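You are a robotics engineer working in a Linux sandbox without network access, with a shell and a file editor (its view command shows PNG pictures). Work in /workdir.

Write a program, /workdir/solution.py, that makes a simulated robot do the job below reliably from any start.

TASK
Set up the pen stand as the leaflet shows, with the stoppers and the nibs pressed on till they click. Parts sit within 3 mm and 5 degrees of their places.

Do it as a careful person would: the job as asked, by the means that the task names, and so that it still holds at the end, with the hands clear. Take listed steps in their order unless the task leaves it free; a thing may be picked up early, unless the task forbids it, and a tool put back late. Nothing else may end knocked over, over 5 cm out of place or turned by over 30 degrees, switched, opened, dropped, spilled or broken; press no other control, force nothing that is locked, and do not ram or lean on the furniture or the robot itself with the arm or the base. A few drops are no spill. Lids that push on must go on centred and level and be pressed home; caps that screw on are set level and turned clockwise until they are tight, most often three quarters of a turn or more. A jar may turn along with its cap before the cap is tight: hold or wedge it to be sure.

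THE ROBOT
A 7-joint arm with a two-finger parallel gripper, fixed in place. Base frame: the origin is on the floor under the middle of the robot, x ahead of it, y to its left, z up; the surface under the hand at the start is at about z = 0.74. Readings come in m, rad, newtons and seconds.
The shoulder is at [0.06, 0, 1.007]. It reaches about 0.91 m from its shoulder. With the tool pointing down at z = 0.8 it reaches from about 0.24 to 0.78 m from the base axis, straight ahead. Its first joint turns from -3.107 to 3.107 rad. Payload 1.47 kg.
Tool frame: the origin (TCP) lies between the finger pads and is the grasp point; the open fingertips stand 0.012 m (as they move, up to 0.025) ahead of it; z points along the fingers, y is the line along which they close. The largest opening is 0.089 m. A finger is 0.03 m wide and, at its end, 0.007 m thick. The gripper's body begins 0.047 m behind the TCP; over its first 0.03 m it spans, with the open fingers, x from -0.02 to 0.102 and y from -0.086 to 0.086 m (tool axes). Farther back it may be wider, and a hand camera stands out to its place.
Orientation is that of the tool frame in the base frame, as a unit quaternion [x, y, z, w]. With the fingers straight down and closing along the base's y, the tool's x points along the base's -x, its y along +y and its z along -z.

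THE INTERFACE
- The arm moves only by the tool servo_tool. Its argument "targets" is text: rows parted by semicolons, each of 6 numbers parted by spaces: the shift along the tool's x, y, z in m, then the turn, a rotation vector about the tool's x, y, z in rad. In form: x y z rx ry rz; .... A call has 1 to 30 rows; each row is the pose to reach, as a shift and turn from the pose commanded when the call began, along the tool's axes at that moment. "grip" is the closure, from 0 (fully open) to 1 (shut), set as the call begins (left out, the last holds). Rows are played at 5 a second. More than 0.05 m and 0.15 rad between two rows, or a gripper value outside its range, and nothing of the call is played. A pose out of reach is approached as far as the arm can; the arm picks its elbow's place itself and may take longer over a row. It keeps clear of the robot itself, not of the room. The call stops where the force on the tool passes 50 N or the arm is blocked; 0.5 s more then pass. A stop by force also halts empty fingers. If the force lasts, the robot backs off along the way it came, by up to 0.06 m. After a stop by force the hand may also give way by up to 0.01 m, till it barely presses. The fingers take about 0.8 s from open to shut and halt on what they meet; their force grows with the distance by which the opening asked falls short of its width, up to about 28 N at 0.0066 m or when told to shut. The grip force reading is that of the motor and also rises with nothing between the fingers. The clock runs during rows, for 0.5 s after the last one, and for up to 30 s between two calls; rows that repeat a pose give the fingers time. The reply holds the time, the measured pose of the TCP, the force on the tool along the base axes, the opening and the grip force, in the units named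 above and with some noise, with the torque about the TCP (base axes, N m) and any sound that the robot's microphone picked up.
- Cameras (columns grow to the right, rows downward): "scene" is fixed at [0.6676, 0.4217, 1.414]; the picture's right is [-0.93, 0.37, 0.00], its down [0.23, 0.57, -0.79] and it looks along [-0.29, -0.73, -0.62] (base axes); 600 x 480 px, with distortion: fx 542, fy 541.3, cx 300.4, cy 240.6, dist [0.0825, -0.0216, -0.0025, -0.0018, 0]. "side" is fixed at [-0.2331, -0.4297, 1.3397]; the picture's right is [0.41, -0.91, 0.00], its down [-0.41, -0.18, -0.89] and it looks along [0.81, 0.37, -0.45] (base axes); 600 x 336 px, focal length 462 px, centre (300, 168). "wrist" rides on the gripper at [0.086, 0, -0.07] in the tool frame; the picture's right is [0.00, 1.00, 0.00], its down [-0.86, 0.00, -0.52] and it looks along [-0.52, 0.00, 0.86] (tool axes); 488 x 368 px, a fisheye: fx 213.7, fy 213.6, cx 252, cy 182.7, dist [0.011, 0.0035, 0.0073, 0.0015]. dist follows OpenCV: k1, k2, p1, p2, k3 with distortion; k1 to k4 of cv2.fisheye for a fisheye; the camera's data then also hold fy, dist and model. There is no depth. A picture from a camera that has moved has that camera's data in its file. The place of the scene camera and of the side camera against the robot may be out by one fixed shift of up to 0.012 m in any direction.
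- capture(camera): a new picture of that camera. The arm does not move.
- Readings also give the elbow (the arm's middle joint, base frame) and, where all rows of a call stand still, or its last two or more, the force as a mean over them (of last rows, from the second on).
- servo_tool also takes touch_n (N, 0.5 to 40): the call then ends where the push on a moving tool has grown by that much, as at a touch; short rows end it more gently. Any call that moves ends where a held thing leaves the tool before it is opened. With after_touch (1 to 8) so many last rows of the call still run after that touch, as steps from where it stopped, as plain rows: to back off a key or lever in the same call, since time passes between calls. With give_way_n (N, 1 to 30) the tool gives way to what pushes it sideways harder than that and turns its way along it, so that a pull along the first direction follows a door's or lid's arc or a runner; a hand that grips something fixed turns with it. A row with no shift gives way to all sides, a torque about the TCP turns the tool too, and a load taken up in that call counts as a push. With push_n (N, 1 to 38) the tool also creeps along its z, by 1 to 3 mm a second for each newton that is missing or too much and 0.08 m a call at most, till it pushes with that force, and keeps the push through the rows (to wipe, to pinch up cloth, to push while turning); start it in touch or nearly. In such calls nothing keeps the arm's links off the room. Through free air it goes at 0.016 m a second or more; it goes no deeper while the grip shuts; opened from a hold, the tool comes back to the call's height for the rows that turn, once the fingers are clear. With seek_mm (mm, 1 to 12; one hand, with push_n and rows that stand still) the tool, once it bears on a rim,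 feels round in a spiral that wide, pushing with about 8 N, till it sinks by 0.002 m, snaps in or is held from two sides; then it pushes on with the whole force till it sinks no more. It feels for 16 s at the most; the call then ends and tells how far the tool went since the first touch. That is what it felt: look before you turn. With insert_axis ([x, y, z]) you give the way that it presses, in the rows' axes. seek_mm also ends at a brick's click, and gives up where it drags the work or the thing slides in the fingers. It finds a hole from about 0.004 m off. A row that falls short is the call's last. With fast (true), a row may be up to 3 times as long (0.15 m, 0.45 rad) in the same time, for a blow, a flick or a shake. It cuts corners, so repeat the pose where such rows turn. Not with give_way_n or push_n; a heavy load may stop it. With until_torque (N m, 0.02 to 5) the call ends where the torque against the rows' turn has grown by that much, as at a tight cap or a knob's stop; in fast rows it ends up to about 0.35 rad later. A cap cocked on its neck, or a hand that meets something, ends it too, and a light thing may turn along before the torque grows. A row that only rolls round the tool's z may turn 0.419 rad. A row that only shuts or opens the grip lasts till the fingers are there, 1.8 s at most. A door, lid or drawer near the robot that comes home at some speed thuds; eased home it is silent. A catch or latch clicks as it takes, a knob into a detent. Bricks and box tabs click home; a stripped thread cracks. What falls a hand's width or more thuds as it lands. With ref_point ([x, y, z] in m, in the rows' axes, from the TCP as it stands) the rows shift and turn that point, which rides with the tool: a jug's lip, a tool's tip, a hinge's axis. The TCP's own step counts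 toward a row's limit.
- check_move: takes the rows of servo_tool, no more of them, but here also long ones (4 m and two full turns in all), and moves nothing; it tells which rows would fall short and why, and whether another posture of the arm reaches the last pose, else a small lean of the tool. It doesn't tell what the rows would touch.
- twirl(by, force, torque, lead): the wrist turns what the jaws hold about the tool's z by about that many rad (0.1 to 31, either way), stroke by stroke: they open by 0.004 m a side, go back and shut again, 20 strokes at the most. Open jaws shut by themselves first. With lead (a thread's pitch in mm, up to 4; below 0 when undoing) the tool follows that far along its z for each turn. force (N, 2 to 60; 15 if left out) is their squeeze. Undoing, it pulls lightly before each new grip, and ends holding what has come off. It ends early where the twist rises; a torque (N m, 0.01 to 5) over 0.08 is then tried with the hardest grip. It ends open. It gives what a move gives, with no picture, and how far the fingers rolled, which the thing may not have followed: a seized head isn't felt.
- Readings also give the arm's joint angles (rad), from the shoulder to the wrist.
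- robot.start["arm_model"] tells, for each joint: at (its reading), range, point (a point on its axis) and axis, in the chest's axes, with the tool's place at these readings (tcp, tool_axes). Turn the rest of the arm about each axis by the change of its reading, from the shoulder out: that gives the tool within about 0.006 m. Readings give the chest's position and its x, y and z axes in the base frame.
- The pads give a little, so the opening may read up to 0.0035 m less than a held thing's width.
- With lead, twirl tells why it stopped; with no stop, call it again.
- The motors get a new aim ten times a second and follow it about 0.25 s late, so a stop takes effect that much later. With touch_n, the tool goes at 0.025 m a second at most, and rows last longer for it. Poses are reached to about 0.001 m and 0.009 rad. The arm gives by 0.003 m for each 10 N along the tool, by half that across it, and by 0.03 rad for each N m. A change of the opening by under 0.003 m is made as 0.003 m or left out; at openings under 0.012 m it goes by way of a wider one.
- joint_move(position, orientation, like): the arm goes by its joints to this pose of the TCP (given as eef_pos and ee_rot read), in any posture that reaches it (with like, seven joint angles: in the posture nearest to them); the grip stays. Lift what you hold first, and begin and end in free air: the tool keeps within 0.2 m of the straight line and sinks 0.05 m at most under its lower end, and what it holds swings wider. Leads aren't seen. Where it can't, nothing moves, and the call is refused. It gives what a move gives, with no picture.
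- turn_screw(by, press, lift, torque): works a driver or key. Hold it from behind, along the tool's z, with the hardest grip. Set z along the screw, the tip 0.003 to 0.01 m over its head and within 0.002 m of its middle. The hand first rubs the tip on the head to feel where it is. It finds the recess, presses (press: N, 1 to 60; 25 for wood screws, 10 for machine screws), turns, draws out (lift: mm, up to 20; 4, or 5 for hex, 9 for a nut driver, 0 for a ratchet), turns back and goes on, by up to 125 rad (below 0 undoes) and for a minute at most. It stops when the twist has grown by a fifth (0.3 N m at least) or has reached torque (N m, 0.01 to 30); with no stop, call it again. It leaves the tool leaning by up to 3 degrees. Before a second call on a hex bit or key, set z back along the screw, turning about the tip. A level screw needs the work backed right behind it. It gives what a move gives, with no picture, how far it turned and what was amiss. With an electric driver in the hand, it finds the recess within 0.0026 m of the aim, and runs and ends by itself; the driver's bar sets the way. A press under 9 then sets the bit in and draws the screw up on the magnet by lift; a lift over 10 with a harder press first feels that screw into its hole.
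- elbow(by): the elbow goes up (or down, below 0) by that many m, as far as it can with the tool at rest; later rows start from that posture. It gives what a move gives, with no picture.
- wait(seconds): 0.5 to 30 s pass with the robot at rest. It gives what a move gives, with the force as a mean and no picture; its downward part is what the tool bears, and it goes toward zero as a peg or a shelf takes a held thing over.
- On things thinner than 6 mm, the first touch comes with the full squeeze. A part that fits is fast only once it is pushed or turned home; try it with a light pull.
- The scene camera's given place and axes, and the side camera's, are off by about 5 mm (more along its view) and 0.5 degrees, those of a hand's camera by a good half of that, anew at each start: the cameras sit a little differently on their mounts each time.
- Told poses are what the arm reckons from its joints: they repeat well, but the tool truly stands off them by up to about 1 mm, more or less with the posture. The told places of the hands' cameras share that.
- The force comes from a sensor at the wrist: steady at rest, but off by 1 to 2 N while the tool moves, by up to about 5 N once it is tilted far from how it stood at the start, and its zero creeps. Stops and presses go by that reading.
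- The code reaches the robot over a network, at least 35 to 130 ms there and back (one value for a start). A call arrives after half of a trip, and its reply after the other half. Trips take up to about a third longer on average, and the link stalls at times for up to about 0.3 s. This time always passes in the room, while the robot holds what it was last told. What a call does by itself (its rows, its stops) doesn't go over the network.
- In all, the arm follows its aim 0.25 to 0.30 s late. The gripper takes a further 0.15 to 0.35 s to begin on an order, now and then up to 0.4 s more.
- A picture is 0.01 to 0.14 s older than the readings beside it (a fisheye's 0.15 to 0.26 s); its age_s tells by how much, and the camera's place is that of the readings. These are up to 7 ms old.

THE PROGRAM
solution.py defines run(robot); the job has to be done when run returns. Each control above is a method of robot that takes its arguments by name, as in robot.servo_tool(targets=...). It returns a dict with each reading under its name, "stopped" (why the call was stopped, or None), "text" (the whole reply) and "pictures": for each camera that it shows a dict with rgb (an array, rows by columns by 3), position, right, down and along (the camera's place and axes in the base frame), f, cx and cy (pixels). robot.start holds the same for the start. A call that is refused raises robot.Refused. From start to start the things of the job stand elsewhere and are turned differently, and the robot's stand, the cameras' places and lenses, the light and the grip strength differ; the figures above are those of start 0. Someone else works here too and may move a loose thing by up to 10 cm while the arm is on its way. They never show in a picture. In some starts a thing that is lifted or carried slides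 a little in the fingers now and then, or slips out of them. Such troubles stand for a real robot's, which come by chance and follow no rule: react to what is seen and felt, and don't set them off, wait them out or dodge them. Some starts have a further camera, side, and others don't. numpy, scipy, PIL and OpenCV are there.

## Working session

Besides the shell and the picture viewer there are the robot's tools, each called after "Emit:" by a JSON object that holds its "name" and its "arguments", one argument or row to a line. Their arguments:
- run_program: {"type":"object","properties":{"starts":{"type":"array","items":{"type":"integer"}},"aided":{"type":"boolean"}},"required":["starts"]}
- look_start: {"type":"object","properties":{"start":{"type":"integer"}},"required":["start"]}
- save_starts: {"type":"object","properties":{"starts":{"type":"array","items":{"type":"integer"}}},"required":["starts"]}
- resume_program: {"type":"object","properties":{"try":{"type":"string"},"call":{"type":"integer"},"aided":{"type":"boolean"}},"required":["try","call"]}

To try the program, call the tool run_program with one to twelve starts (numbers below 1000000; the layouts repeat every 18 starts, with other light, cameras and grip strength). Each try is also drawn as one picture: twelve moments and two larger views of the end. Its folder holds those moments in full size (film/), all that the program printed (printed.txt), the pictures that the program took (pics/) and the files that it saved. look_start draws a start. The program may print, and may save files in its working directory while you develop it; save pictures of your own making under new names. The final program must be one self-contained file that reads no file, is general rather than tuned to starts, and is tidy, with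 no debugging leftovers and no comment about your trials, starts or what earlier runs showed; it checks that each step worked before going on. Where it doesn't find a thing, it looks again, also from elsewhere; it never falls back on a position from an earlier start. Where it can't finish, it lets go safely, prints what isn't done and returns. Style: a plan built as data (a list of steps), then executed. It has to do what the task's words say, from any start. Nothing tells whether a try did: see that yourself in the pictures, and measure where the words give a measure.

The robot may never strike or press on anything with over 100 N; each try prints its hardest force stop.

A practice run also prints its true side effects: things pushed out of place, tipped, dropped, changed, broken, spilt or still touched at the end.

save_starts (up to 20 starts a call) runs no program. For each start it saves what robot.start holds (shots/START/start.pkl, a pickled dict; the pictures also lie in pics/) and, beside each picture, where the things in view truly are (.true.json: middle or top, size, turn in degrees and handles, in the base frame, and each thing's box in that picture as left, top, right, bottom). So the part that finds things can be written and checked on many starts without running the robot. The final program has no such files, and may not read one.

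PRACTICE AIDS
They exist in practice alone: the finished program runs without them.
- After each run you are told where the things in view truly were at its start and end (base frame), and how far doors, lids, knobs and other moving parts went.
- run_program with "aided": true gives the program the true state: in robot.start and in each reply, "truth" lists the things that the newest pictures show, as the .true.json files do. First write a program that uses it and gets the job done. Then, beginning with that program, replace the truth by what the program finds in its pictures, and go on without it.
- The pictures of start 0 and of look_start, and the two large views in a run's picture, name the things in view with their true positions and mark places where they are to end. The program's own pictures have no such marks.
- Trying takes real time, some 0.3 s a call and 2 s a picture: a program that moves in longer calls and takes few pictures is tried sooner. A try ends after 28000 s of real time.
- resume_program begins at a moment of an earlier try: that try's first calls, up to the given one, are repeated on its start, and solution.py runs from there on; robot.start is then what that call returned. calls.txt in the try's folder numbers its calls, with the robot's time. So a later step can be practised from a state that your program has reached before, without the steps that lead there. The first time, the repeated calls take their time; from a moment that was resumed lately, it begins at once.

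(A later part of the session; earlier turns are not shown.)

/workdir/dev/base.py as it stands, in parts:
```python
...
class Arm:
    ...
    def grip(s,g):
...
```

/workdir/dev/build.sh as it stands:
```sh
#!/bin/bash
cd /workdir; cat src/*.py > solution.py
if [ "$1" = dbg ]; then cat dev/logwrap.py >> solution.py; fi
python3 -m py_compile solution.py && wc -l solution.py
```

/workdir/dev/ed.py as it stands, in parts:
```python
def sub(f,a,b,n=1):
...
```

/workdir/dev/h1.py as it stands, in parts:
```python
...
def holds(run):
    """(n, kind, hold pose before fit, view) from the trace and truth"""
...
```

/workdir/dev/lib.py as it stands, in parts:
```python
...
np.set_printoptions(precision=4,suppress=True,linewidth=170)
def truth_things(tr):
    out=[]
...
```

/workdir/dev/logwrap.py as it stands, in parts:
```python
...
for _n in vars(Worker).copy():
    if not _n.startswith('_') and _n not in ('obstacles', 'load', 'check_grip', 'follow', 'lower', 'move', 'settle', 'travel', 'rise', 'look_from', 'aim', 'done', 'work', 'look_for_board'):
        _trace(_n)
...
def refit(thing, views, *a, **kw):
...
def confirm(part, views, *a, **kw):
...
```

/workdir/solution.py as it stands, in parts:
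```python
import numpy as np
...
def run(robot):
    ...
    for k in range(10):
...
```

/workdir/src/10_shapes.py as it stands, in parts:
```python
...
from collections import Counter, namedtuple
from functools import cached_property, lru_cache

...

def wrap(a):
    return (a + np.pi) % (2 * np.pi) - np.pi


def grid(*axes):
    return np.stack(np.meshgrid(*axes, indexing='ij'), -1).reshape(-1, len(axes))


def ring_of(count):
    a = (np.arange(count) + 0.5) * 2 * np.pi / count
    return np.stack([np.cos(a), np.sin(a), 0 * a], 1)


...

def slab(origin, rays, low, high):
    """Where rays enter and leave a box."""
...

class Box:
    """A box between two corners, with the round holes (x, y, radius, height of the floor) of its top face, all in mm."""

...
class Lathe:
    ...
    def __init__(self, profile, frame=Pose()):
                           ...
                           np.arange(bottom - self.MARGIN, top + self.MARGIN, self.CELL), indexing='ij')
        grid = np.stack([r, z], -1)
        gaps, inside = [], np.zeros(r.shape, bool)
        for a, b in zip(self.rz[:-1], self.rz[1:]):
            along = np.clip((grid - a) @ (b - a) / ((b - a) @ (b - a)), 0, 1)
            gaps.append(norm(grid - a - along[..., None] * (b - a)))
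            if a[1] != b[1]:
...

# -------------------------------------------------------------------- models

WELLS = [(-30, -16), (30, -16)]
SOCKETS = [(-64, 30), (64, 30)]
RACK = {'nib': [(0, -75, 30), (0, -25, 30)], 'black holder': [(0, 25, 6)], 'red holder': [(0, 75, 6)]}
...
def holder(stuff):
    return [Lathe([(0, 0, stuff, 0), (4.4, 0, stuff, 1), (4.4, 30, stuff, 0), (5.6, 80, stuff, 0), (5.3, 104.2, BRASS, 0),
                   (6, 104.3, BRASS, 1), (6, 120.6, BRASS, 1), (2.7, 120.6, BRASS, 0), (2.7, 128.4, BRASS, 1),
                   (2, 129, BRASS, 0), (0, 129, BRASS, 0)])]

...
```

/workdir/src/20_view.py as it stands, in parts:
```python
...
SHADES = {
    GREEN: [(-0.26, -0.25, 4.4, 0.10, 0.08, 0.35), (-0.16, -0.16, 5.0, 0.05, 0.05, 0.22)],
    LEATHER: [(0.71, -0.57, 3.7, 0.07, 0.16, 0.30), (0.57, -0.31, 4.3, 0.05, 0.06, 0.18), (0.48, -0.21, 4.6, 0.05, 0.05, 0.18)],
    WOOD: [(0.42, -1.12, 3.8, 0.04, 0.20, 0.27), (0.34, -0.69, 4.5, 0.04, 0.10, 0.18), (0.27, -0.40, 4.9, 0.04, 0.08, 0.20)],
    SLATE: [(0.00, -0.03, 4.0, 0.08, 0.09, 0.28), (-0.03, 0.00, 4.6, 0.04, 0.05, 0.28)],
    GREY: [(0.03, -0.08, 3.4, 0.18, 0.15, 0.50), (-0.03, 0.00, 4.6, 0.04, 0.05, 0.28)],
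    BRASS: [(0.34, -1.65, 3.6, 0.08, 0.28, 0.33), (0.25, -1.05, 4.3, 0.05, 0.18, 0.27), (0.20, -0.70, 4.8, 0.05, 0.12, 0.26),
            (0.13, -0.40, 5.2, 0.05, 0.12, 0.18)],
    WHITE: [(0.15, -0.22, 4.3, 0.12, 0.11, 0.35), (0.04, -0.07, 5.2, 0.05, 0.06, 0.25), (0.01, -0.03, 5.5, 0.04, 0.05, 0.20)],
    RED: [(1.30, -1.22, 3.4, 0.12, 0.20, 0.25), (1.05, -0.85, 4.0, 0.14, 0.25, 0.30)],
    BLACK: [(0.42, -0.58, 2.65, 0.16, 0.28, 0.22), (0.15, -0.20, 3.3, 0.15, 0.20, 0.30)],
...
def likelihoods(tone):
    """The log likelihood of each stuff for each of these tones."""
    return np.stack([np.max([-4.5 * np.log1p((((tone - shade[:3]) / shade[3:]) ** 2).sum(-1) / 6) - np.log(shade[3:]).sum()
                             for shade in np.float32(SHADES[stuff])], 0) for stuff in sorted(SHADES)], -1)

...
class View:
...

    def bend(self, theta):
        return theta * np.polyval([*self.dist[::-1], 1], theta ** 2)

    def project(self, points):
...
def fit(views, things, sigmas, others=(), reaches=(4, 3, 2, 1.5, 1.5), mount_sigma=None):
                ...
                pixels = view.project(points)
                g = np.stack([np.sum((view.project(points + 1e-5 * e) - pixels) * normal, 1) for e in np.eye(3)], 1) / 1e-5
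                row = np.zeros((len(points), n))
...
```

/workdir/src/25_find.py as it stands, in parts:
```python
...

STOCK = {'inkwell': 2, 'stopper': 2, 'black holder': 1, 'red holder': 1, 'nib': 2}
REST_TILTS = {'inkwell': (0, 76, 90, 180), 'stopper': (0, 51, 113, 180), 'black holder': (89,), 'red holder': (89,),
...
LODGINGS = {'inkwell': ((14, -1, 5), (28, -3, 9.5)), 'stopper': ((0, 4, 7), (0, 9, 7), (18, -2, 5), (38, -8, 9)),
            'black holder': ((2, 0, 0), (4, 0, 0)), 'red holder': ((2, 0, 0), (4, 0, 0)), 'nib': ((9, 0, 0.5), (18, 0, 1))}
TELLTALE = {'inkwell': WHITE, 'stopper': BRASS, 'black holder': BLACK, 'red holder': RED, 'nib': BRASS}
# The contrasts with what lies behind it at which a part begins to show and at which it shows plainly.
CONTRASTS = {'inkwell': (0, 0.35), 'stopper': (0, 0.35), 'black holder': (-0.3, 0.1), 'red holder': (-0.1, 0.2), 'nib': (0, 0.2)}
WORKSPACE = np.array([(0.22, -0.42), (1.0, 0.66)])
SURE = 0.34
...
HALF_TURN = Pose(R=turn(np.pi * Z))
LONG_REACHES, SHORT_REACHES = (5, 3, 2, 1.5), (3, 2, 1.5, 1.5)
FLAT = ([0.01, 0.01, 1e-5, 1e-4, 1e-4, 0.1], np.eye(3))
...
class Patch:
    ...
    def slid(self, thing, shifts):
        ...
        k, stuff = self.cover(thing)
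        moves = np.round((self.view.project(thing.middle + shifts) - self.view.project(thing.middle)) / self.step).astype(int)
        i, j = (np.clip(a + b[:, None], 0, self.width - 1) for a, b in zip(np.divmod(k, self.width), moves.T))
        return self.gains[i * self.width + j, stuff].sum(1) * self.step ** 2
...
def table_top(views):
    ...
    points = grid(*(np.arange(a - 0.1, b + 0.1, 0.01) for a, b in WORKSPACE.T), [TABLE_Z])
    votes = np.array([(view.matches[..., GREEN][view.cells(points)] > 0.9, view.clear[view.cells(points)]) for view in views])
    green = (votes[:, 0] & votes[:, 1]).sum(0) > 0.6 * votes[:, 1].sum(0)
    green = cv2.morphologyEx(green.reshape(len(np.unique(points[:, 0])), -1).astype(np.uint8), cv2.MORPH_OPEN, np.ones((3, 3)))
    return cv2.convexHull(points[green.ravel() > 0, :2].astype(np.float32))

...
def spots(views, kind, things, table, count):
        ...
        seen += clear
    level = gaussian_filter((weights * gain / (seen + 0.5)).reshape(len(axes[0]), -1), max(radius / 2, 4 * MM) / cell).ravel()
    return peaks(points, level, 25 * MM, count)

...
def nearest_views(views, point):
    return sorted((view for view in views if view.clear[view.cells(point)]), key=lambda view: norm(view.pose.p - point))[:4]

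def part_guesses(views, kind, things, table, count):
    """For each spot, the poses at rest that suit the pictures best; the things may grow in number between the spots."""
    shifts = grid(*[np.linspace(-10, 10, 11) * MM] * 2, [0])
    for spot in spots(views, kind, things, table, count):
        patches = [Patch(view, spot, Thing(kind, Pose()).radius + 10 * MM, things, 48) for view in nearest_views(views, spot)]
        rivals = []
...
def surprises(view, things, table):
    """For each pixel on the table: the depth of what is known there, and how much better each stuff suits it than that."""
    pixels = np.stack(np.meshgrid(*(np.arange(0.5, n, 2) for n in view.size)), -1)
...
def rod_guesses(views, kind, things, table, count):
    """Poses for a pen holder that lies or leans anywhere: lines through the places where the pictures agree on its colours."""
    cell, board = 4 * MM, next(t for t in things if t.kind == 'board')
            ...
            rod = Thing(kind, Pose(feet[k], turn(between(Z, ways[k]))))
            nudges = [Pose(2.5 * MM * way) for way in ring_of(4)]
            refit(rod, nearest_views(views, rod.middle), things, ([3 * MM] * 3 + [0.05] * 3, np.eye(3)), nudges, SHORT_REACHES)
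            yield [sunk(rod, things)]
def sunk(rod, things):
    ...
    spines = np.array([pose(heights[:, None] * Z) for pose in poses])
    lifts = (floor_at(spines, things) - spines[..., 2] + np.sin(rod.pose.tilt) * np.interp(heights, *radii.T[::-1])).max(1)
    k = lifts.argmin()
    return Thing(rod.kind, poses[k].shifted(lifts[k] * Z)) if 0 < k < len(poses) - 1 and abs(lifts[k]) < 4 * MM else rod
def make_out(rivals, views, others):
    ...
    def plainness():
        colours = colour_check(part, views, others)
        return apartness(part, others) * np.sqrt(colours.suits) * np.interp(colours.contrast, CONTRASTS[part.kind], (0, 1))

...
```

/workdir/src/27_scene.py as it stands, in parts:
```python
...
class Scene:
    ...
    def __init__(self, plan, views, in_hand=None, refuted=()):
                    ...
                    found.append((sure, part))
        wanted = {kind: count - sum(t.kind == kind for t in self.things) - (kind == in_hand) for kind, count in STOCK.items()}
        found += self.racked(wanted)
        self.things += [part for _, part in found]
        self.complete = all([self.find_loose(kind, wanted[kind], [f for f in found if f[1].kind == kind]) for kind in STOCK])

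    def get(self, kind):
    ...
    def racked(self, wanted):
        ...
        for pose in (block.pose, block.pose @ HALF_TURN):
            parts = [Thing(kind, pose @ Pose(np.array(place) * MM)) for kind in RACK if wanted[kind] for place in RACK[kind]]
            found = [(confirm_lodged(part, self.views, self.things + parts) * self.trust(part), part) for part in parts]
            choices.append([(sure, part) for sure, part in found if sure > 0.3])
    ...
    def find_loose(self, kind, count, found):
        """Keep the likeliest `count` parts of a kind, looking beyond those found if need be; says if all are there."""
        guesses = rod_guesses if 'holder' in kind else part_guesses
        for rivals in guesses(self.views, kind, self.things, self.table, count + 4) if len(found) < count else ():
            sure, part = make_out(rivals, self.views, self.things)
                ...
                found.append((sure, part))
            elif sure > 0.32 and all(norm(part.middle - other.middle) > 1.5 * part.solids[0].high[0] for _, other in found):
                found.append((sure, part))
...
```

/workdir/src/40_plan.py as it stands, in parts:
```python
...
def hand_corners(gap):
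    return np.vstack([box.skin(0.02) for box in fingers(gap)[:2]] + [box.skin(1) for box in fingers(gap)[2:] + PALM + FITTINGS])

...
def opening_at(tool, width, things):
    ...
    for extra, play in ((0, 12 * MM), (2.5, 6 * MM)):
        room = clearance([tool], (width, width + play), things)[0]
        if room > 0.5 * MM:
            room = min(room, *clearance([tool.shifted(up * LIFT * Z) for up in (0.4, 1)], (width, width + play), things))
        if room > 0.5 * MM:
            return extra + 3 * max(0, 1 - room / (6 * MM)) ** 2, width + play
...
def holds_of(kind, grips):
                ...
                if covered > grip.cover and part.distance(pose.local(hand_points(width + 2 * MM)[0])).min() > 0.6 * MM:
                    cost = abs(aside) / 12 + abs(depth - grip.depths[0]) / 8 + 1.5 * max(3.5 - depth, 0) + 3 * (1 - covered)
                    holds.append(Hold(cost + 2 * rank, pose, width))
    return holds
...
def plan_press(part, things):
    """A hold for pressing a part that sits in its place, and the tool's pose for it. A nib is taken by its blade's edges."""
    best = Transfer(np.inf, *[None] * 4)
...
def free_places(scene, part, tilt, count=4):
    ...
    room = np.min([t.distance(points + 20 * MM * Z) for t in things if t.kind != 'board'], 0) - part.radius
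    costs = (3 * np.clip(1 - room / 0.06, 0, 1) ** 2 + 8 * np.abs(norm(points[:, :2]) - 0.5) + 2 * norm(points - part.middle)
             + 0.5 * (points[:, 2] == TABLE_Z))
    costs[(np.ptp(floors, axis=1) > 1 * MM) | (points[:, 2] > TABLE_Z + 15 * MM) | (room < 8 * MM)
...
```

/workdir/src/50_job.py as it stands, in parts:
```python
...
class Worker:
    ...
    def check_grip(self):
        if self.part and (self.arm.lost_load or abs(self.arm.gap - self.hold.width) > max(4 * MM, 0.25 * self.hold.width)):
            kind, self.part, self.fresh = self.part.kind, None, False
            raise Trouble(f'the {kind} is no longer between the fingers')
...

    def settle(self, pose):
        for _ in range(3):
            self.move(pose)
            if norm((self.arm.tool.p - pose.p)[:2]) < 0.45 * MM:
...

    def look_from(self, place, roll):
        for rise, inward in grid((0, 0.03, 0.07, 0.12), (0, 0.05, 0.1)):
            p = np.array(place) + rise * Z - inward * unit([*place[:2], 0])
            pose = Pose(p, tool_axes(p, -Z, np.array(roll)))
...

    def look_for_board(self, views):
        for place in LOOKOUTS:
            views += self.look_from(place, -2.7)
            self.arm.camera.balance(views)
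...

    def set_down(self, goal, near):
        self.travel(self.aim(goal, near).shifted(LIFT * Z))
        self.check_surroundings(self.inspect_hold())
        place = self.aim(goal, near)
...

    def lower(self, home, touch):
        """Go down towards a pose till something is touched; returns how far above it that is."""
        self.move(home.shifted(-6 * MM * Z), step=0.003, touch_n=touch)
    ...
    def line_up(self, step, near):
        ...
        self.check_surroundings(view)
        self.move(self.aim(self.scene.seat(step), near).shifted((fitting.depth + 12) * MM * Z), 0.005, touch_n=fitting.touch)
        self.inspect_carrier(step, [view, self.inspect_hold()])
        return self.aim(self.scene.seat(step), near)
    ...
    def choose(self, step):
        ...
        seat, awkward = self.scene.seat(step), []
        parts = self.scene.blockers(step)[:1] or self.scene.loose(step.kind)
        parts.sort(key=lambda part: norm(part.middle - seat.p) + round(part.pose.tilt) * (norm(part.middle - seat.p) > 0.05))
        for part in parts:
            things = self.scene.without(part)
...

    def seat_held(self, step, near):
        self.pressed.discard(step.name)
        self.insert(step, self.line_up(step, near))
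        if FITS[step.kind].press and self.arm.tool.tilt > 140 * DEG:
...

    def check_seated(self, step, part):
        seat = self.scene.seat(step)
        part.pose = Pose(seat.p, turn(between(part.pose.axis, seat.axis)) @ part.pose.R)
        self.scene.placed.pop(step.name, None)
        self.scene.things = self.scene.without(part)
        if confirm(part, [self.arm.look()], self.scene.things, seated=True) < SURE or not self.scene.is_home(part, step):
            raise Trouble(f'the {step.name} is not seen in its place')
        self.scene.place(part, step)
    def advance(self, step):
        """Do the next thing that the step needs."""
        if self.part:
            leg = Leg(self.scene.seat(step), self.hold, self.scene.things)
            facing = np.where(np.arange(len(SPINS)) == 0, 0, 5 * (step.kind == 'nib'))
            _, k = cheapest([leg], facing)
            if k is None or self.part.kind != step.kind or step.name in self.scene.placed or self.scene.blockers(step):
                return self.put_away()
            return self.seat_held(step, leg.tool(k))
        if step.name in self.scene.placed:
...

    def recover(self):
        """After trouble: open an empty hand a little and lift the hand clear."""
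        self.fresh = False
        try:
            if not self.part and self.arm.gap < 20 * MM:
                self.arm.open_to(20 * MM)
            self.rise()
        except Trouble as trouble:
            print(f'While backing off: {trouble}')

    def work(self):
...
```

```bash
cd /workdir; dev/build.sh dbg; cat > dev/fin.py <<'EOF'
exec(open('dev/lib.py').read())
for f in sorted(sum([glob.glob('runs/%s*/shots.pkl'%p) for p in sys.argv[1:]],[])):
    D=pickle.load(open(f,'rb')); T={}
    for c in D['log'][-5:]:
        by={}
        for t in c['truth'] or []: by.setdefault(t['name'],[]).append(t)
        for k,v in by.items():
            if len(v)>=len(T.get(k,[])): T[k]=v
    b=T['slate stand base'][0]; R=turn(b['yaw']*DEG*Z); s=f[5:17]+' L%d'%(int(f.split('start')[1].split('/')[0])%18)
    for n in ('china inkwell','brass stopper','black pen holder','red pen holder','gilt nib'):
        for t in T.get(n,[]):
            p=(np.array(t['centre'])-b['centre'])@R/MM
            e=norm(np.array([abs(p[0]),p[1]])-((30,-16) if n[:2] in('ch','br') else (64,30)))
            s+=' %s %.1f/%g'%(n.split()[-1][:3],e,t['tilt'])
            if 'nib' in n: s+='/y%.0f'%(wrap((t['yaw']-b['yaw'])*DEG)/DEG)
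    print(s)
EOF
python3 dev/fin.py 024 025 028
```

```text
1953 solution.py
024_start111 L3 ink 1.3/0 ink 0.8/0 sto 1.3/0 sto 0.8/0 hol 1.3/0 hol 1.0/0 nib 1.0/0/y0 nib 1.3/0/y0
024_start128 L2 ink 0.9/0 ink 0.9/0 sto 0.9/0 sto 0.9/0 hol 1.0/0 hol 0.5/0 nib 0.5/0/y1 nib 1.0/0/y-1
024_start135 L9 ink 0.6/0 ink 0.6/0 sto 0.6/0 sto 0.6/0 hol 0.5/0 hol 0.5/0 nib 0.5/0/y1 nib 0.5/0/y2
024_start138 L12 ink 1.4/0 ink 1.3/0 sto 1.3/0 sto 1.4/0 hol 1.0/0 hol 0.9/0 nib 0.9/0/y1 nib 1.0/0/y0
024_start140 L14 ink 1.0/0 ink 0.0/0 sto 1.0/0 sto 0.0/0 hol 1.0/0 hol 1.0/0 nib 1.0/0/y0 nib 1.0/0/y-1
024_start141 L15 ink 0.5/0 ink 1.0/0 sto 0.5/0 sto 1.0/0 hol 0.8/0 hol 0.6/0 nib 0.6/0/y-1 nib 0.8/0/y0
025_start142 L16 ink 1.2/0 ink 0.1/0 sto 0.1/0 sto 1.2/0 hol 0.5/0 hol 0.5/0 nib 0.5/0/y0 nib 130.4/90/y-28
025_start143 L17 ink 0.0/1 ink 0.0/1 sto 1.0/1 sto 0.0/1 hol 2.2/1 hol 1.0/1 nib 3.2/1/y-1 nib 3.2/1/y1
025_start144 L0 ink 0.6/0 ink 0.8/0 sto 0.6/0 sto 0.8/0 hol 0.8/0 hol 0.5/0 nib 0.5/0/y0 nib 0.8/0/y3
025_start145 L1 ink 1.0/0 ink 1.4/0 sto 1.4/0 sto 1.0/0 hol 0.0/0 hol 0.0/0 nib 0.0/0/y0 nib 0.0/0/y0
025_start146 L2 ink 0.6/0 ink 0.6/0 sto 0.6/0 sto 0.6/0 hol 1.0/0 hol 0.5/0 nib 0.5/0/y0 nib 1.0/0/y-1
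025_start147 L3 ink 0.5/0 ink 1.1/0 sto 0.5/0 sto 1.1/0 hol 1.3/0 hol 1.0/0 nib 1.0/0/y0 nib 1.3/0/y-1
025_start148 L4 ink 1.4/0 ink 0.6/0 sto 1.4/0 sto 0.6/0 hol 1.2/0 hol 0.5/0 nib 0.5/0/y0 nib 1.2/0/y-1
025_start149 L5 ink 1.4/0 ink 0.2/0 sto 1.4/0 sto 0.2/0 hol 0.8/0 hol 0.8/0 nib 0.8/0/y1 nib 0.8/0/y0
025_start150 L6 ink 0.4/0 ink 1.0/0 sto 0.4/0 sto 1.0/0 hol 0.5/0 hol 0.2/0 nib 0.2/0/y1 nib 0.5/0/y1
025_start151 L7 ink 1.1/0 ink 1.0/0 sto 1.0/0 sto 1.1/0 hol 0.9/0 hol 0.6/0 nib 0.6/0/y1 nib 0.9/0/y1
025_start152 L8 ink 1.6/0 ink 1.5/0 sto 1.5/0 sto 1.6/0 hol 1.2/0 hol 0.5/0 nib 0.5/0/y-1 nib 1.2/0/y0
025_start153 L9 ink 0.9/0 ink 0.9/0 sto 0.9/0 sto 0.9/0 hol 0.5/0 hol 1.2/0 nib 1.2/0/y0 nib 0.5/0/y0
028_start204 L6 ink 0.4/0 ink 1.0/0 sto 0.4/0 sto 1.0/0 hol 0.5/0 hol 0.2/0 nib 0.2/0/y1 nib 0.5/0/y-1
028_start205 L7 ink 0.5/0 ink 0.3/0 sto 0.3/0 sto 0.5/0 hol 0.5/0 hol 0.4/0 nib 0.4/0/y0 nib 0.5/0/y0
028_start206 L8 ink 0.5/0 ink 0.6/0 sto 0.6/0 sto 0.5/0 hol 0.5/0 hol 0.5/0 nib 0.5/0/y0 nib 0.5/0/y0
028_start207 L9 ink 0.9/0 ink 0.9/0 sto 0.9/0 sto 1.7/0 hol 1.2/0 hol 1.5/0 nib 1.5/0/y-2 nib 1.2/0/y-2
028_start208 L10 ink 0.0/0 ink 0.0/0 sto 0.0/0 sto 0.0/0 hol 0.0/0 hol 0.0/0 nib 0.0/0/y0 nib 0.0/0/y0
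028_start209 L11 ink 1.0/0 ink 0.6/0 sto 0.6/0 sto 1.0/0 hol 1.2/0 hol 0.7/0 nib 0.7/0/y3 nib 1.2/0/y0
028_start210 L12 ink 0.6/0 ink 0.2/0 sto 0.2/0 sto 0.6/0 hol 0.9/0 hol 0.5/0 nib 0.5/0/y1 nib 0.9/0/y-1
028_start211 L13 ink 0.8/0 ink 1.5/0 sto 0.8/0 sto 1.5/0 hol 1.0/0 hol 1.0/0 nib 1.0/0/y0 nib 1.0/0/y1
028_start212 L14 ink 1.0/0 ink 0.0/0 sto 1.0/0 sto 0.0/0 hol 0.0/0 hol 1.0/0 nib 1.0/0/y-2 nib 0.0/0/y-1
028_start213 L15 ink 1.0/0 ink 1.0/0 sto 1.0/0 sto 1.0/0 hol 0.5/0 hol 0.8/0 nib 0.8/0/y-1 nib 0.5/0/y0
028_start214 L16 ink 1.2/0 ink 1.1/0 sto 1.1/0 sto 1.2/0 hol 1.0/0 hol 0.5/0 nib 0.5/0/y-1 nib 1.0/0/y-1
028_start215 L17 ink 0.0/1 ink 0.0/1 sto 0.0/1 sto 0.0/1 hol 1.0/1 hol 1.4/1 nib 2.2/1/y-1 nib 2.0/1/y0
```

```bash
cd /workdir; awk 'length>120{print FILENAME":"FNR": "length}' src/*.py | wc -l; python3 -c "import pyflakes" 2>&1; python3 -c "import pycodestyle" 2>&1; python3 - <<'EOF'
import glob,pickle,numpy as np,ast,re,collections
S=[pickle.load(open(f,'rb')) for f in sorted(glob.glob('shots/*/start.pkl'))]
print(len(S), {tuple(np.round(s['chest position'],3)) for s in S})
src=''.join(open(f).read() for f in sorted(glob.glob('src/*.py')))
t=ast.parse(src); c=collections.Counter(re.findall(r'\w+',src))
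names=set()
for n in ast.walk(t):
    if isinstance(n,(ast.FunctionDef,ast.ClassDef)): names.add(n.name)
    if isinstance(n,ast.Name) and isinstance(n.ctx,ast.Store): names.add(n.id)
    if isinstance(n,ast.Attribute) and isinstance(n.ctx,ast.Store): names.add(n.attr)
print('once:',[n for n in names if c[n]<2])
print('no doc:',[n.name for n in ast.walk(t) if isinstance(n,(ast.FunctionDef,ast.ClassDef)) and not ast.get_docstring(n) and n.end_lineno-n.lineno>4])
EOF
awk 'length>120{print FILENAME":"FNR": "$0}' src/*.py | cut -c1-60 | head -70
```

```text
34
Traceback (most recent call last):
  File "<string>", line 1, in <module>
    import pyflakes
ModuleNotFoundError: No module named 'pyflakes'
Traceback (most recent call last):
  File "<string>", line 1, in <module>
    import pycodestyle
ModuleNotFoundError: No module named 'pycodestyle'
38 {(np.float64(0.0), np.float64(0.0), np.float64(1.007))}
once: ['__call__', '__matmul__', 'wrap']
no doc: ['__init__', 'distance', '__init__', 'hit', 'outline', '__init__', '__init__', 'rays', '__init__', '__init__', '__init__', 'costs', 'look_from', 'look_for_board', 'set_down', 'seat_held', 'check_seated']
src/10_shapes.py:112:     """A box between two corners, with
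src/10_shapes.py:308:     return [Lathe([(0, 0, stuff, 0), (
src/20_view.py:8:     LEATHER: [(0.71, -0.57, 3.7, 0.07, 0.1
src/20_view.py:9:     WOOD: [(0.42, -1.12, 3.8, 0.04, 0.20, 
src/20_view.py:12:     BRASS: [(0.34, -1.65, 3.6, 0.08, 0.28
src/20_view.py:14:     WHITE: [(0.15, -0.22, 4.3, 0.12, 0.11
src/20_view.py:29:     return np.stack([np.max([-4.5 * np.lo
src/20_view.py:157:                 g = np.stack([np.sum((vi
src/25_find.py:10:             'black holder': ((2, 0, 0), (
src/25_find.py:13: CONTRASTS = {'inkwell': (0, 0.35), 'stopp
src/25_find.py:160:         moves = np.round((self.view.proj
src/25_find.py:180:     votes = np.array([(view.matches[...,
src/25_find.py:182:     green = cv2.morphologyEx(green.resha
src/25_find.py:224:     level = gaussian_filter((weights * g
src/25_find.py:236:     return sorted((view for view in view
src/25_find.py:243:         patches = [Patch(view, spot, Thi
src/25_find.py:260:     """For each pixel on the table: the 
src/25_find.py:272:     """Poses for a pen holder that lies 
src/25_find.py:302:             refit(rod, nearest_views(vie
src/25_find.py:312:     lifts = (floor_at(spines, things) - 
src/25_find.py:326:         return apartness(part, others) *
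src/27_scene.py:57:         wanted = {kind: count - sum(t.ki
src/27_scene.py:60:         self.complete = all([self.find_l
src/27_scene.py:95:             parts = [Thing(kind, pose @ 
src/27_scene.py:108:             elif sure > 0.32 and all(no
src/40_plan.py:38:     return np.vstack([box.skin(0.02) for 
src/40_plan.py:69:             room = min(room, *clearance([
src/40_plan.py:89:                     cost = abs(aside) / 1
src/40_plan.py:177:     """A hold for pressing a part that s
src/40_plan.py:197:     costs = (3 * np.clip(1 - room / 0.06
src/50_job.py:44:         if self.part and (self.arm.lost_lo
src/50_job.py:231:         self.move(self.aim(self.scene.sea
src/50_job.py:293:         parts.sort(key=lambda part: norm(
src/50_job.py:328:         if confirm(part, [self.arm.look()
```

```bash
cd /workdir; cat > dev/mv.py <<'EOF'
import glob,pickle,numpy as np,collections,re
cnt=collections.Counter(); n=0
for f in sorted(glob.glob('runs/0[12]*/shots.pkl')):
    try: D=pickle.load(open(f,'rb'))
    except Exception: continue
    n+=1; first={}; last={}
    for c in D['log']:
        for t in c['truth'] or []:
            if t['name'] in('slate stand base','nib block','brown desk board','leaflet'):
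                first.setdefault(t['name'],t); last[t['name']]=t
    for k in first:
        d=np.linalg.norm(np.subtract(first[k]['centre'],last[k]['centre']))
        if d>0.0025: print(f[5:17],k,round(d*1000,1),first[k]['yaw'],last[k]['yaw'])
print(n)
for f in sorted(glob.glob('runs/02[0-58]*/printed.txt')):
    for l in open(f):
        if 'Looking' in l: cnt[l.strip()[15:70]]+=1
for k,v in cnt.most_common(): print(v,k)
EOF
python3 dev/mv.py
```

```text
015_start3/s slate stand base 2.8 7.0 7.0
015_start3/s leaflet 9.1 -94.0 -91.0
021_start99/ nib block 4.1 -88.0 -89.0
78
44 no nib is in sight
37 no nib can be reached
11 the nib is no longer between the fingers
10 no red holder is in sight
9 the left inkwell is not where it was
9 no black holder is in sight
8 no inkwell is in sight
7 the black holder is no longer between the fingers
6 the arm stopped: it fell short of its aim
6 the inkwell is not where it was
5 the inkwell did not stay as it was put down
5 the red holder is no longer between the fingers
4 the stopper is no longer between the fingers
4 the right inkwell is not where it was
4 the inkwell is no longer between the fingers
4 the nib is not where it was
3 the stopper is not where it was
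3 there is no clear way for the hand
2 no red holder can be reached
2 the black holder is not seen in its place
1 the left inkwell is not seen in its place
1 the fingers met something over the red holder
1 the black holder is not where it was
1 the fingers met something over the nib
1 the right nib is not seen in its place
1 no black holder can be reached
1 the nib does not go into its place
1 the stopper did not stay as it was put down
```

```bash
cd /workdir; cp -r src /tmp/src_028; cat dev/ed.py; cat > /tmp/t1.py <<'EOF'
import sys; sys.path.insert(0,'dev')
from ed import sub
# ---- shapes
sub('10','''def wrap(a):
    return (a + np.pi) % (2 * np.pi) - np.pi


''','')
sub('10','''def grid(*axes):
''','''def grid(*axes):
    """All combinations of the values, one to a row."""
''')
sub('10','''def ring_of(count):
''','''def ring_of(count):
    """Level directions, evenly spaced."""
''')
sub('10','''def slab(origin''','''# Each solid tells how far points are from it (distance), where rays meet it and what stuff
# they meet there (hit), which edges it shows (outline), and points on its surface (skin).

def slab(origin''')
sub('10','''    """A box between two corners, with the round holes (x, y, radius, height of the floor) of its top face, all in mm."""''',
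'''    """A box between two corners, with round holes (x, y, radius, height of the floor) in its top, all in mm."""''')
sub('10','''        grid = np.stack([r, z], -1)
''','''        nodes = np.stack([r, z], -1)
''')
sub('10','''            along = np.clip((grid - a) @ (b - a) / ((b - a) @ (b - a)), 0, 1)
            gaps.append(norm(grid - a - along[..., None] * (b - a)))''','''            along = np.clip((nodes - a) @ (b - a) / ((b - a) @ (b - a)), 0, 1)
            gaps.append(norm(nodes - a - along[..., None] * (b - a)))''')
sub('10','''    return [Lathe([(0, 0, stuff, 0), (4.4, 0, stuff, 1), (4.4, 30, stuff, 0), (5.6, 80, stuff, 0), (5.3, 104.2, BRASS, 0),
                   (6, 104.3, BRASS, 1), (6, 120.6, BRASS, 1), (2.7, 120.6, BRASS, 0), (2.7, 128.4, BRASS, 1),
                   (2, 129, BRASS, 0), (0, 129, BRASS, 0)])]''','''    return [Lathe([(0, 0, stuff, 0), (4.4, 0, stuff, 1), (4.4, 30, stuff, 0), (5.6, 80, stuff, 0),
                   (5.3, 104.2, BRASS, 0), (6, 104.3, BRASS, 1), (6, 120.6, BRASS, 1), (2.7, 120.6, BRASS, 0),
                   (2.7, 128.4, BRASS, 1), (2, 129, BRASS, 0), (0, 129, BRASS, 0)])]''')
sub('10','''# -------------------------------------------------------------------- models

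''','''# -------------------------------------------------------------------- models

# The shapes of the things, in mm, each in its own frame.
''')
# ---- view
sub('20','''    GREEN: [(-0.26, -0.25, 4.4, 0.10, 0.08, 0.35), (-0.16, -0.16, 5.0, 0.05, 0.05, 0.22)],
    LEATHER: [(0.71, -0.57, 3.7, 0.07, 0.16, 0.30), (0.57, -0.31, 4.3, 0.05, 0.06, 0.18), (0.48, -0.21, 4.6, 0.05, 0.05, 0.18)],
    WOOD: [(0.42, -1.12, 3.8, 0.04, 0.20, 0.27), (0.34, -0.69, 4.5, 0.04, 0.10, 0.18), (0.27, -0.40, 4.9, 0.04, 0.08, 0.20)],''',
'''    GREEN: [(-0.26, -0.25, 4.4, 0.10, 0.08, 0.35), (-0.16, -0.16, 5.0, 0.05, 0.05, 0.22)],
    LEATHER: [(0.71, -0.57, 3.7, 0.07, 0.16, 0.30), (0.57, -0.31, 4.3, 0.05, 0.06, 0.18),
              (0.48, -0.21, 4.6, 0.05, 0.05, 0.18)],
    WOOD: [(0.42, -1.12, 3.8, 0.04, 0.20, 0.27), (0.34, -0.69, 4.5, 0.04, 0.10, 0.18),
           (0.27, -0.40, 4.9, 0.04, 0.08, 0.20)],''')
sub('20','''(0.25, -1.05, 4.3, 0.05, 0.18, 0.27), (0.20, -0.70, 4.8, 0.05, 0.12, 0.26),
            (0.13,''','''(0.25, -1.05, 4.3, 0.05, 0.18, 0.27),
            (0.20, -0.70, 4.8, 0.05, 0.12, 0.26), (0.13,''')
sub('20','''(0.04, -0.07, 5.2, 0.05, 0.06, 0.25), (0.01,''','''(0.04, -0.07, 5.2, 0.05, 0.06, 0.25),
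            (0.01,''')
sub('20','''    return np.stack([np.max([-4.5 * np.log1p((((tone - shade[:3]) / shade[3:]) ** 2).sum(-1) / 6) - np.log(shade[3:]).sum()
                             for shade in np.float32(SHADES[stuff])], 0) for stuff in sorted(SHADES)], -1)''',
'''    def likelihood(shade):
        return -4.5 * np.log1p((((tone - shade[:3]) / shade[3:]) ** 2).sum(-1) / 6) - np.log(shade[3:]).sum()

    return np.stack([np.max([*map(likelihood, np.float32(SHADES[stuff]))], 0) for stuff in sorted(SHADES)], -1)''')
sub('20','''                g = np.stack([np.sum((view.project(points + 1e-5 * e) - pixels) * normal, 1) for e in np.eye(3)], 1) / 1e-5''',
'''                g = np.stack([dot(view.project(points + 1e-5 * e) - pixels, normal) for e in np.eye(3)], 1) / 1e-5''')
sub('20','''    def bend(self, theta):
''','''    def bend(self, theta):
        """The fisheye's law: how far from the centre, in focal lengths, a ray at this angle shows."""
''')
# ---- find
sub('25','''STOCK = {''','''# How many there are of each part, and the tilts in degrees at which it can rest on a flat top.
STOCK = {''')
sub('25',"""            'black holder': ((2, 0, 0), (4, 0, 0)), 'red holder': ((2, 0, 0), (4, 0, 0)), 'nib': ((9, 0, 0.5), (18, 0, 1))}
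TELLTALE""","""            'black holder': ((2, 0, 0), (4, 0, 0)), 'red holder': ((2, 0, 0), (4, 0, 0)),
            'nib': ((9, 0, 0.5), (18, 0, 1))}
TELLTALE""")
sub('25',"""'red holder': (-0.1, 0.2), 'nib': (0, 0.2)}""","""'red holder': (-0.1, 0.2),
             'nib': (0, 0.2)}""")
sub('25','''LONG_REACHES, SHORT_REACHES =''','''# How far from where it is expected an edge is looked for in each round of a fit, in pixels.
LONG_REACHES, SHORT_REACHES =''')
sub('25','''        moves = np.round((self.view.project(thing.middle + shifts) - self.view.project(thing.middle)) / self.step).astype(int)
''','''        moves = self.view.project(thing.middle + shifts) - self.view.project(thing.middle)
        moves = np.round(moves / self.step).astype(int)
''')
sub('25','''    votes = np.array([(view.matches[..., GREEN][view.cells(points)] > 0.9, view.clear[view.cells(points)]) for view in views])
    green = (votes[:, 0] & votes[:, 1]).sum(0) > 0.6 * votes[:, 1].sum(0)
    green = cv2.morphologyEx(green.reshape(len(np.unique(points[:, 0])), -1).astype(np.uint8), cv2.MORPH_OPEN, np.ones((3, 3)))
''','''    seen = np.array([view.clear[view.cells(points)] for view in views])
    votes = np.array([view.matches[..., GREEN][view.cells(points)] > 0.9 for view in views])
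    green = ((votes & seen).sum(0) > 0.6 * seen.sum(0)).reshape(len(np.unique(points[:, 0])), -1)
    green = cv2.morphologyEx(green.astype(np.uint8), cv2.MORPH_OPEN, np.ones((3, 3)))
''')
sub('25','''    level = gaussian_filter((weights * gain / (seen + 0.5)).reshape(len(axes[0]), -1), max(radius / 2, 4 * MM) / cell).ravel()
    return peaks(points, level, 25 * MM, count)''','''    level = (weights * gain / (seen + 0.5)).reshape(len(axes[0]), -1)
    return peaks(points, gaussian_filter(level, max(radius / 2, 4 * MM) / cell).ravel(), 25 * MM, count)''')
sub('25','''    return sorted((view for view in views if view.clear[view.cells(point)]), key=lambda view: norm(view.pose.p - point))[:4]''',
'''    showing = [view for view in views if view.clear[view.cells(point)]]
    return sorted(showing, key=lambda view: norm(view.pose.p - point))[:4]''')
sub('25','''    """For each spot, the poses at rest that suit the pictures best; the things may grow in number between the spots."""
    shifts = grid(*[np.linspace(-10, 10, 11) * MM] * 2, [0])
''','''    """For each spot, the poses at rest that suit the pictures best; things may be added between the spots."""
    shifts, radius = grid(*[np.linspace(-10, 10, 11) * MM] * 2, [0]), Thing(kind, Pose()).radius + 10 * MM
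''')
sub('25','''Patch(view, spot, Thing(kind, Pose()).radius + 10 * MM, things, 48)''','''Patch(view, spot, radius, things, 48)''')
sub('25','''    """For each pixel on the table: the depth of what is known there, and how much better each stuff suits it than that."""''',
'''    """For each pixel on the table: the depth of what is known there, and how much better each stuff suits it."""''')
sub('25','''    """Poses for a pen holder that lies or leans anywhere: lines through the places where the pictures agree on its colours."""''',
'''    """Poses for a pen holder that lies or leans anywhere.

    They are lines through the places where the pictures agree on the colours of its shaft and its ferrule.
    """''')
sub('25','''            nudges = [Pose(2.5 * MM * way) for way in ring_of(4)]
            refit(rod, nearest_views(views, rod.middle), things, ([3 * MM] * 3 + [0.05] * 3, np.eye(3)), nudges, SHORT_REACHES)''',
'''            nudges, sigma = [Pose(2.5 * MM * way) for way in ring_of(4)], ([3 * MM] * 3 + [0.05] * 3, np.eye(3))
            refit(rod, nearest_views(views, rod.middle), things, sigma, nudges, SHORT_REACHES)''')
sub('25','''    lifts = (floor_at(spines, things) - spines[..., 2] + np.sin(rod.pose.tilt) * np.interp(heights, *radii.T[::-1])).max(1)
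''','''    undersides = spines[..., 2] - np.sin(rod.pose.tilt) * np.interp(heights, *radii.T[::-1])
    lifts = (floor_at(spines, things) - undersides).max(1)
''')
sub('25','''        return apartness(part, others) * np.sqrt(colours.suits) * np.interp(colours.contrast, CONTRASTS[part.kind], (0, 1))''',
'''        shows = np.interp(colours.contrast, CONTRASTS[part.kind], (0, 1))
        return apartness(part, others) * np.sqrt(colours.suits) * shows''')
# ---- scene
sub('27','''        wanted = {kind: count - sum(t.kind == kind for t in self.things) - (kind == in_hand) for kind, count in STOCK.items()}
''','''        wanted = Counter(STOCK) - Counter([in_hand, *(thing.kind for thing in self.things)])
''')
sub('27','''        self.complete = all([self.find_loose(kind, wanted[kind], [f for f in found if f[1].kind == kind]) for kind in STOCK])
''','''        self.complete = all([self.find_loose(kind, wanted[kind], found) for kind in STOCK])
''')
sub('27','''            parts = [Thing(kind, pose @ Pose(np.array(place) * MM)) for kind in RACK if wanted[kind] for place in RACK[kind]]
''','''            parts = [Thing(kind, pose @ Pose(np.array(at) * MM)) for kind in RACK if wanted[kind] for at in RACK[kind]]
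''')
sub('27','''        guesses = rod_guesses if 'holder' in kind else part_guesses
''','''        found = [(sure, part) for sure, part in found if part.kind == kind]
        guesses, apart = rod_guesses if 'holder' in kind else part_guesses, 1.5 * MODELS[kind][0].high[0]
''')
sub('27','''> 1.5 * part.solids[0].high[0] for _, other in found):''','''> apart for _, other in found):''')
# ---- plan
sub('40','''    return np.vstack([box.skin(0.02) for box in fingers(gap)[:2]] + [box.skin(1) for box in fingers(gap)[2:] + PALM + FITTINGS])''',
'''    """Fewer points on the hand, for a first check."""
    boxes = fingers(gap) + PALM + FITTINGS
    return np.vstack([box.skin(0.02) for box in boxes[:2]] + [box.skin(1) for box in boxes[2:]])''')
sub('40','''        room = clearance([tool], (width, width + play), things)[0]
        if room > 0.5 * MM:
            room = min(room, *clearance([tool.shifted(up * LIFT * Z) for up in (0.4, 1)], (width, width + play), things))
''','''        gaps = width, width + play
        room = clearance([tool], gaps, things)[0]
        if room > 0.5 * MM:
            room = min(room, *clearance([tool.shifted(up * LIFT * Z) for up in (0.4, 1)], gaps, things))
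''')
sub('40','''                    cost = abs(aside) / 12 + abs(depth - grip.depths[0]) / 8 + 1.5 * max(3.5 - depth, 0) + 3 * (1 - covered)
                    holds.append(Hold(cost + 2 * rank, pose, width))''','''                    cost = abs(aside) / 12 + abs(depth - grip.depths[0]) / 8 + 1.5 * max(3.5 - depth, 0)
                    holds.append(Hold(cost + 3 * (1 - covered) + 2 * rank, pose, width))''')
sub('40','''    """A hold for pressing a part that sits in its place, and the tool's pose for it. A nib is taken by its blade's edges."""''',
'''    """A hold and a tool pose for pressing a part that sits in its place. A nib is taken by its blade's edges."""''')
sub('40','''    costs = (3 * np.clip(1 - room / 0.06, 0, 1) ** 2 + 8 * np.abs(norm(points[:, :2]) - 0.5) + 2 * norm(points - part.middle)
             + 0.5 * (points[:, 2] == TABLE_Z))''','''    costs = (3 * np.clip(1 - room / 0.06, 0, 1) ** 2 + 8 * np.abs(norm(points[:, :2]) - 0.5)
             + 2 * norm(points - part.middle) + 0.5 * (points[:, 2] == TABLE_Z))''')
# ---- job
sub('50','''        if self.part and (self.arm.lost_load or abs(self.arm.gap - self.hold.width) > max(4 * MM, 0.25 * self.hold.width)):
''','''        if self.part and (self.arm.lost_load or abs(self.arm.gap - self.hold.width) > max(4 * MM, self.hold.width / 4)):
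''')
sub('50','''        self.move(self.aim(self.scene.seat(step), near).shifted((fitting.depth + 12) * MM * Z), 0.005, touch_n=fitting.touch)
''','''        closer = self.aim(self.scene.seat(step), near).shifted((fitting.depth + 12) * MM * Z)
        self.move(closer, step=0.005, touch_n=fitting.touch)
''')
sub('50','''        parts = self.scene.blockers(step)[:1] or self.scene.loose(step.kind)
        parts.sort(key=lambda part: norm(part.middle - seat.p) + round(part.pose.tilt) * (norm(part.middle - seat.p) > 0.05))
''','''
        def precedence(part):
            far = norm(part.middle - seat.p)
            return far + round(part.pose.tilt) * (far > 0.05)

        parts = self.scene.blockers(step)[:1] or sorted(self.scene.loose(step.kind), key=precedence)
''')
sub('50','''        if confirm(part, [self.arm.look()], self.scene.things, seated=True) < SURE or not self.scene.is_home(part, step):
''','''        sure = confirm(part, [self.arm.look()], self.scene.things, seated=True)
        if sure < SURE or not self.scene.is_home(part, step):
''')
sub('50','''    def look_from(self, place, roll):
''','''    def look_from(self, place, roll):
        """A list of one picture from about this place, or of none if the hand can't go there."""
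''')
sub('50','''    def look_for_board(self, views):
''','''    def look_for_board(self, views):
        """Look from high up, from one place after another till the board shows; adds the pictures to the views."""
''')
sub('50','''    def set_down(self, goal, near):
''','''    def set_down(self, goal, near):
        """Put the held part down at a free place, and see that it stays there."""
''')
sub('50','''    def seat_held(self, step, near):
''','''    def seat_held(self, step, near):
        """Put the held part into its place, press it home if the hold suits that, and let go."""
''')
sub('50','''    def check_seated(self, step, part):
''','''    def check_seated(self, step, part):
        """The step counts as placed only when a new picture shows the part in its place."""
''')
sub('50','''    def settle(self, pose):
''','''    def settle(self, pose):
        """Move, and again if the hand has come to rest beside the pose."""
''')
EOF
python3 /tmp/t1.py; awk 'length>120{print FILENAME":"FNR": "length}' src/*.py; dev/build.sh; sed -i 's/^def truth_things/def wrap(a): return (a+np.pi)%(2*np.pi)-np.pi\ndef truth_things/' dev/lib.py
```

```text
def sub(f,a,b,n=1):
    import glob
    f=glob.glob('/workdir/src/%s*.py'%f)[0]
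    s=open(f).read(); assert s.count(a)==n,(f,a,s.count(a)); open(f,'w').write(s.replace(a,b))
1862 solution.py
```

```bash
cd /workdir; cat > /tmp/t2.py <<'EOF'
import sys; sys.path.insert(0,'dev')
from ed import sub
sub('10','''from functools''','''from contextlib import contextmanager
from functools''')
sub('50','''    def recover(self):
        """After trouble: open an empty hand a little and lift the hand clear."""
        self.fresh = False
        try:
            if not self.part and self.arm.gap < 20 * MM:
                self.arm.open_to(20 * MM)
            self.rise()
        except Trouble as trouble:
            print(f'While backing off: {trouble}')
''','''    @contextmanager
    def reporting(self, doing):
        """Print any trouble, and go on."""
        try:
            yield
        except (Trouble, self.arm.robot.Refused) as trouble:
            print(f'While {doing}: {trouble}')

    def recover(self):
        """After trouble: open an empty hand a little and lift the hand clear."""
        self.fresh = False
        with self.reporting('backing off'):
            if not self.part and self.arm.gap < 20 * MM:
                self.arm.open_to(20 * MM)
            self.rise()
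''')
sub('50','''        try:
            if self.part:
                self.put_away()
            self.look_from(LOOKOUTS[0], -2.7)
        except (Trouble, self.arm.robot.Refused) as trouble:
            print(f'While withdrawing: {trouble}')
''','''        for let_go in (self.put_away, self.put_below):
            if self.part:
                with self.reporting('letting go'):
                    let_go()
        with self.reporting('withdrawing'):
            self.rise()
            self.look_from(LOOKOUTS[0], -2.7)
''')
sub('50','''    def lower(self, home, touch):
''','''    def put_below(self):
        """Put the held part down on whatever is under it."""
        self.move(self.arm.tool.shifted((TABLE_Z - self.arm.tool.p[2]) * Z), step=0.005, touch_n=3)
        self.release()

    def lower(self, home, touch):
''')
EOF
python3 /tmp/t2.py; sed -i "s/'work', 'look_for_board')/'work', 'look_for_board', 'reporting')/; s/^DROPS = .*/DROPS = ['nib']/" dev/logwrap.py; dev/build.sh dbg
```

```text
2002 solution.py
```

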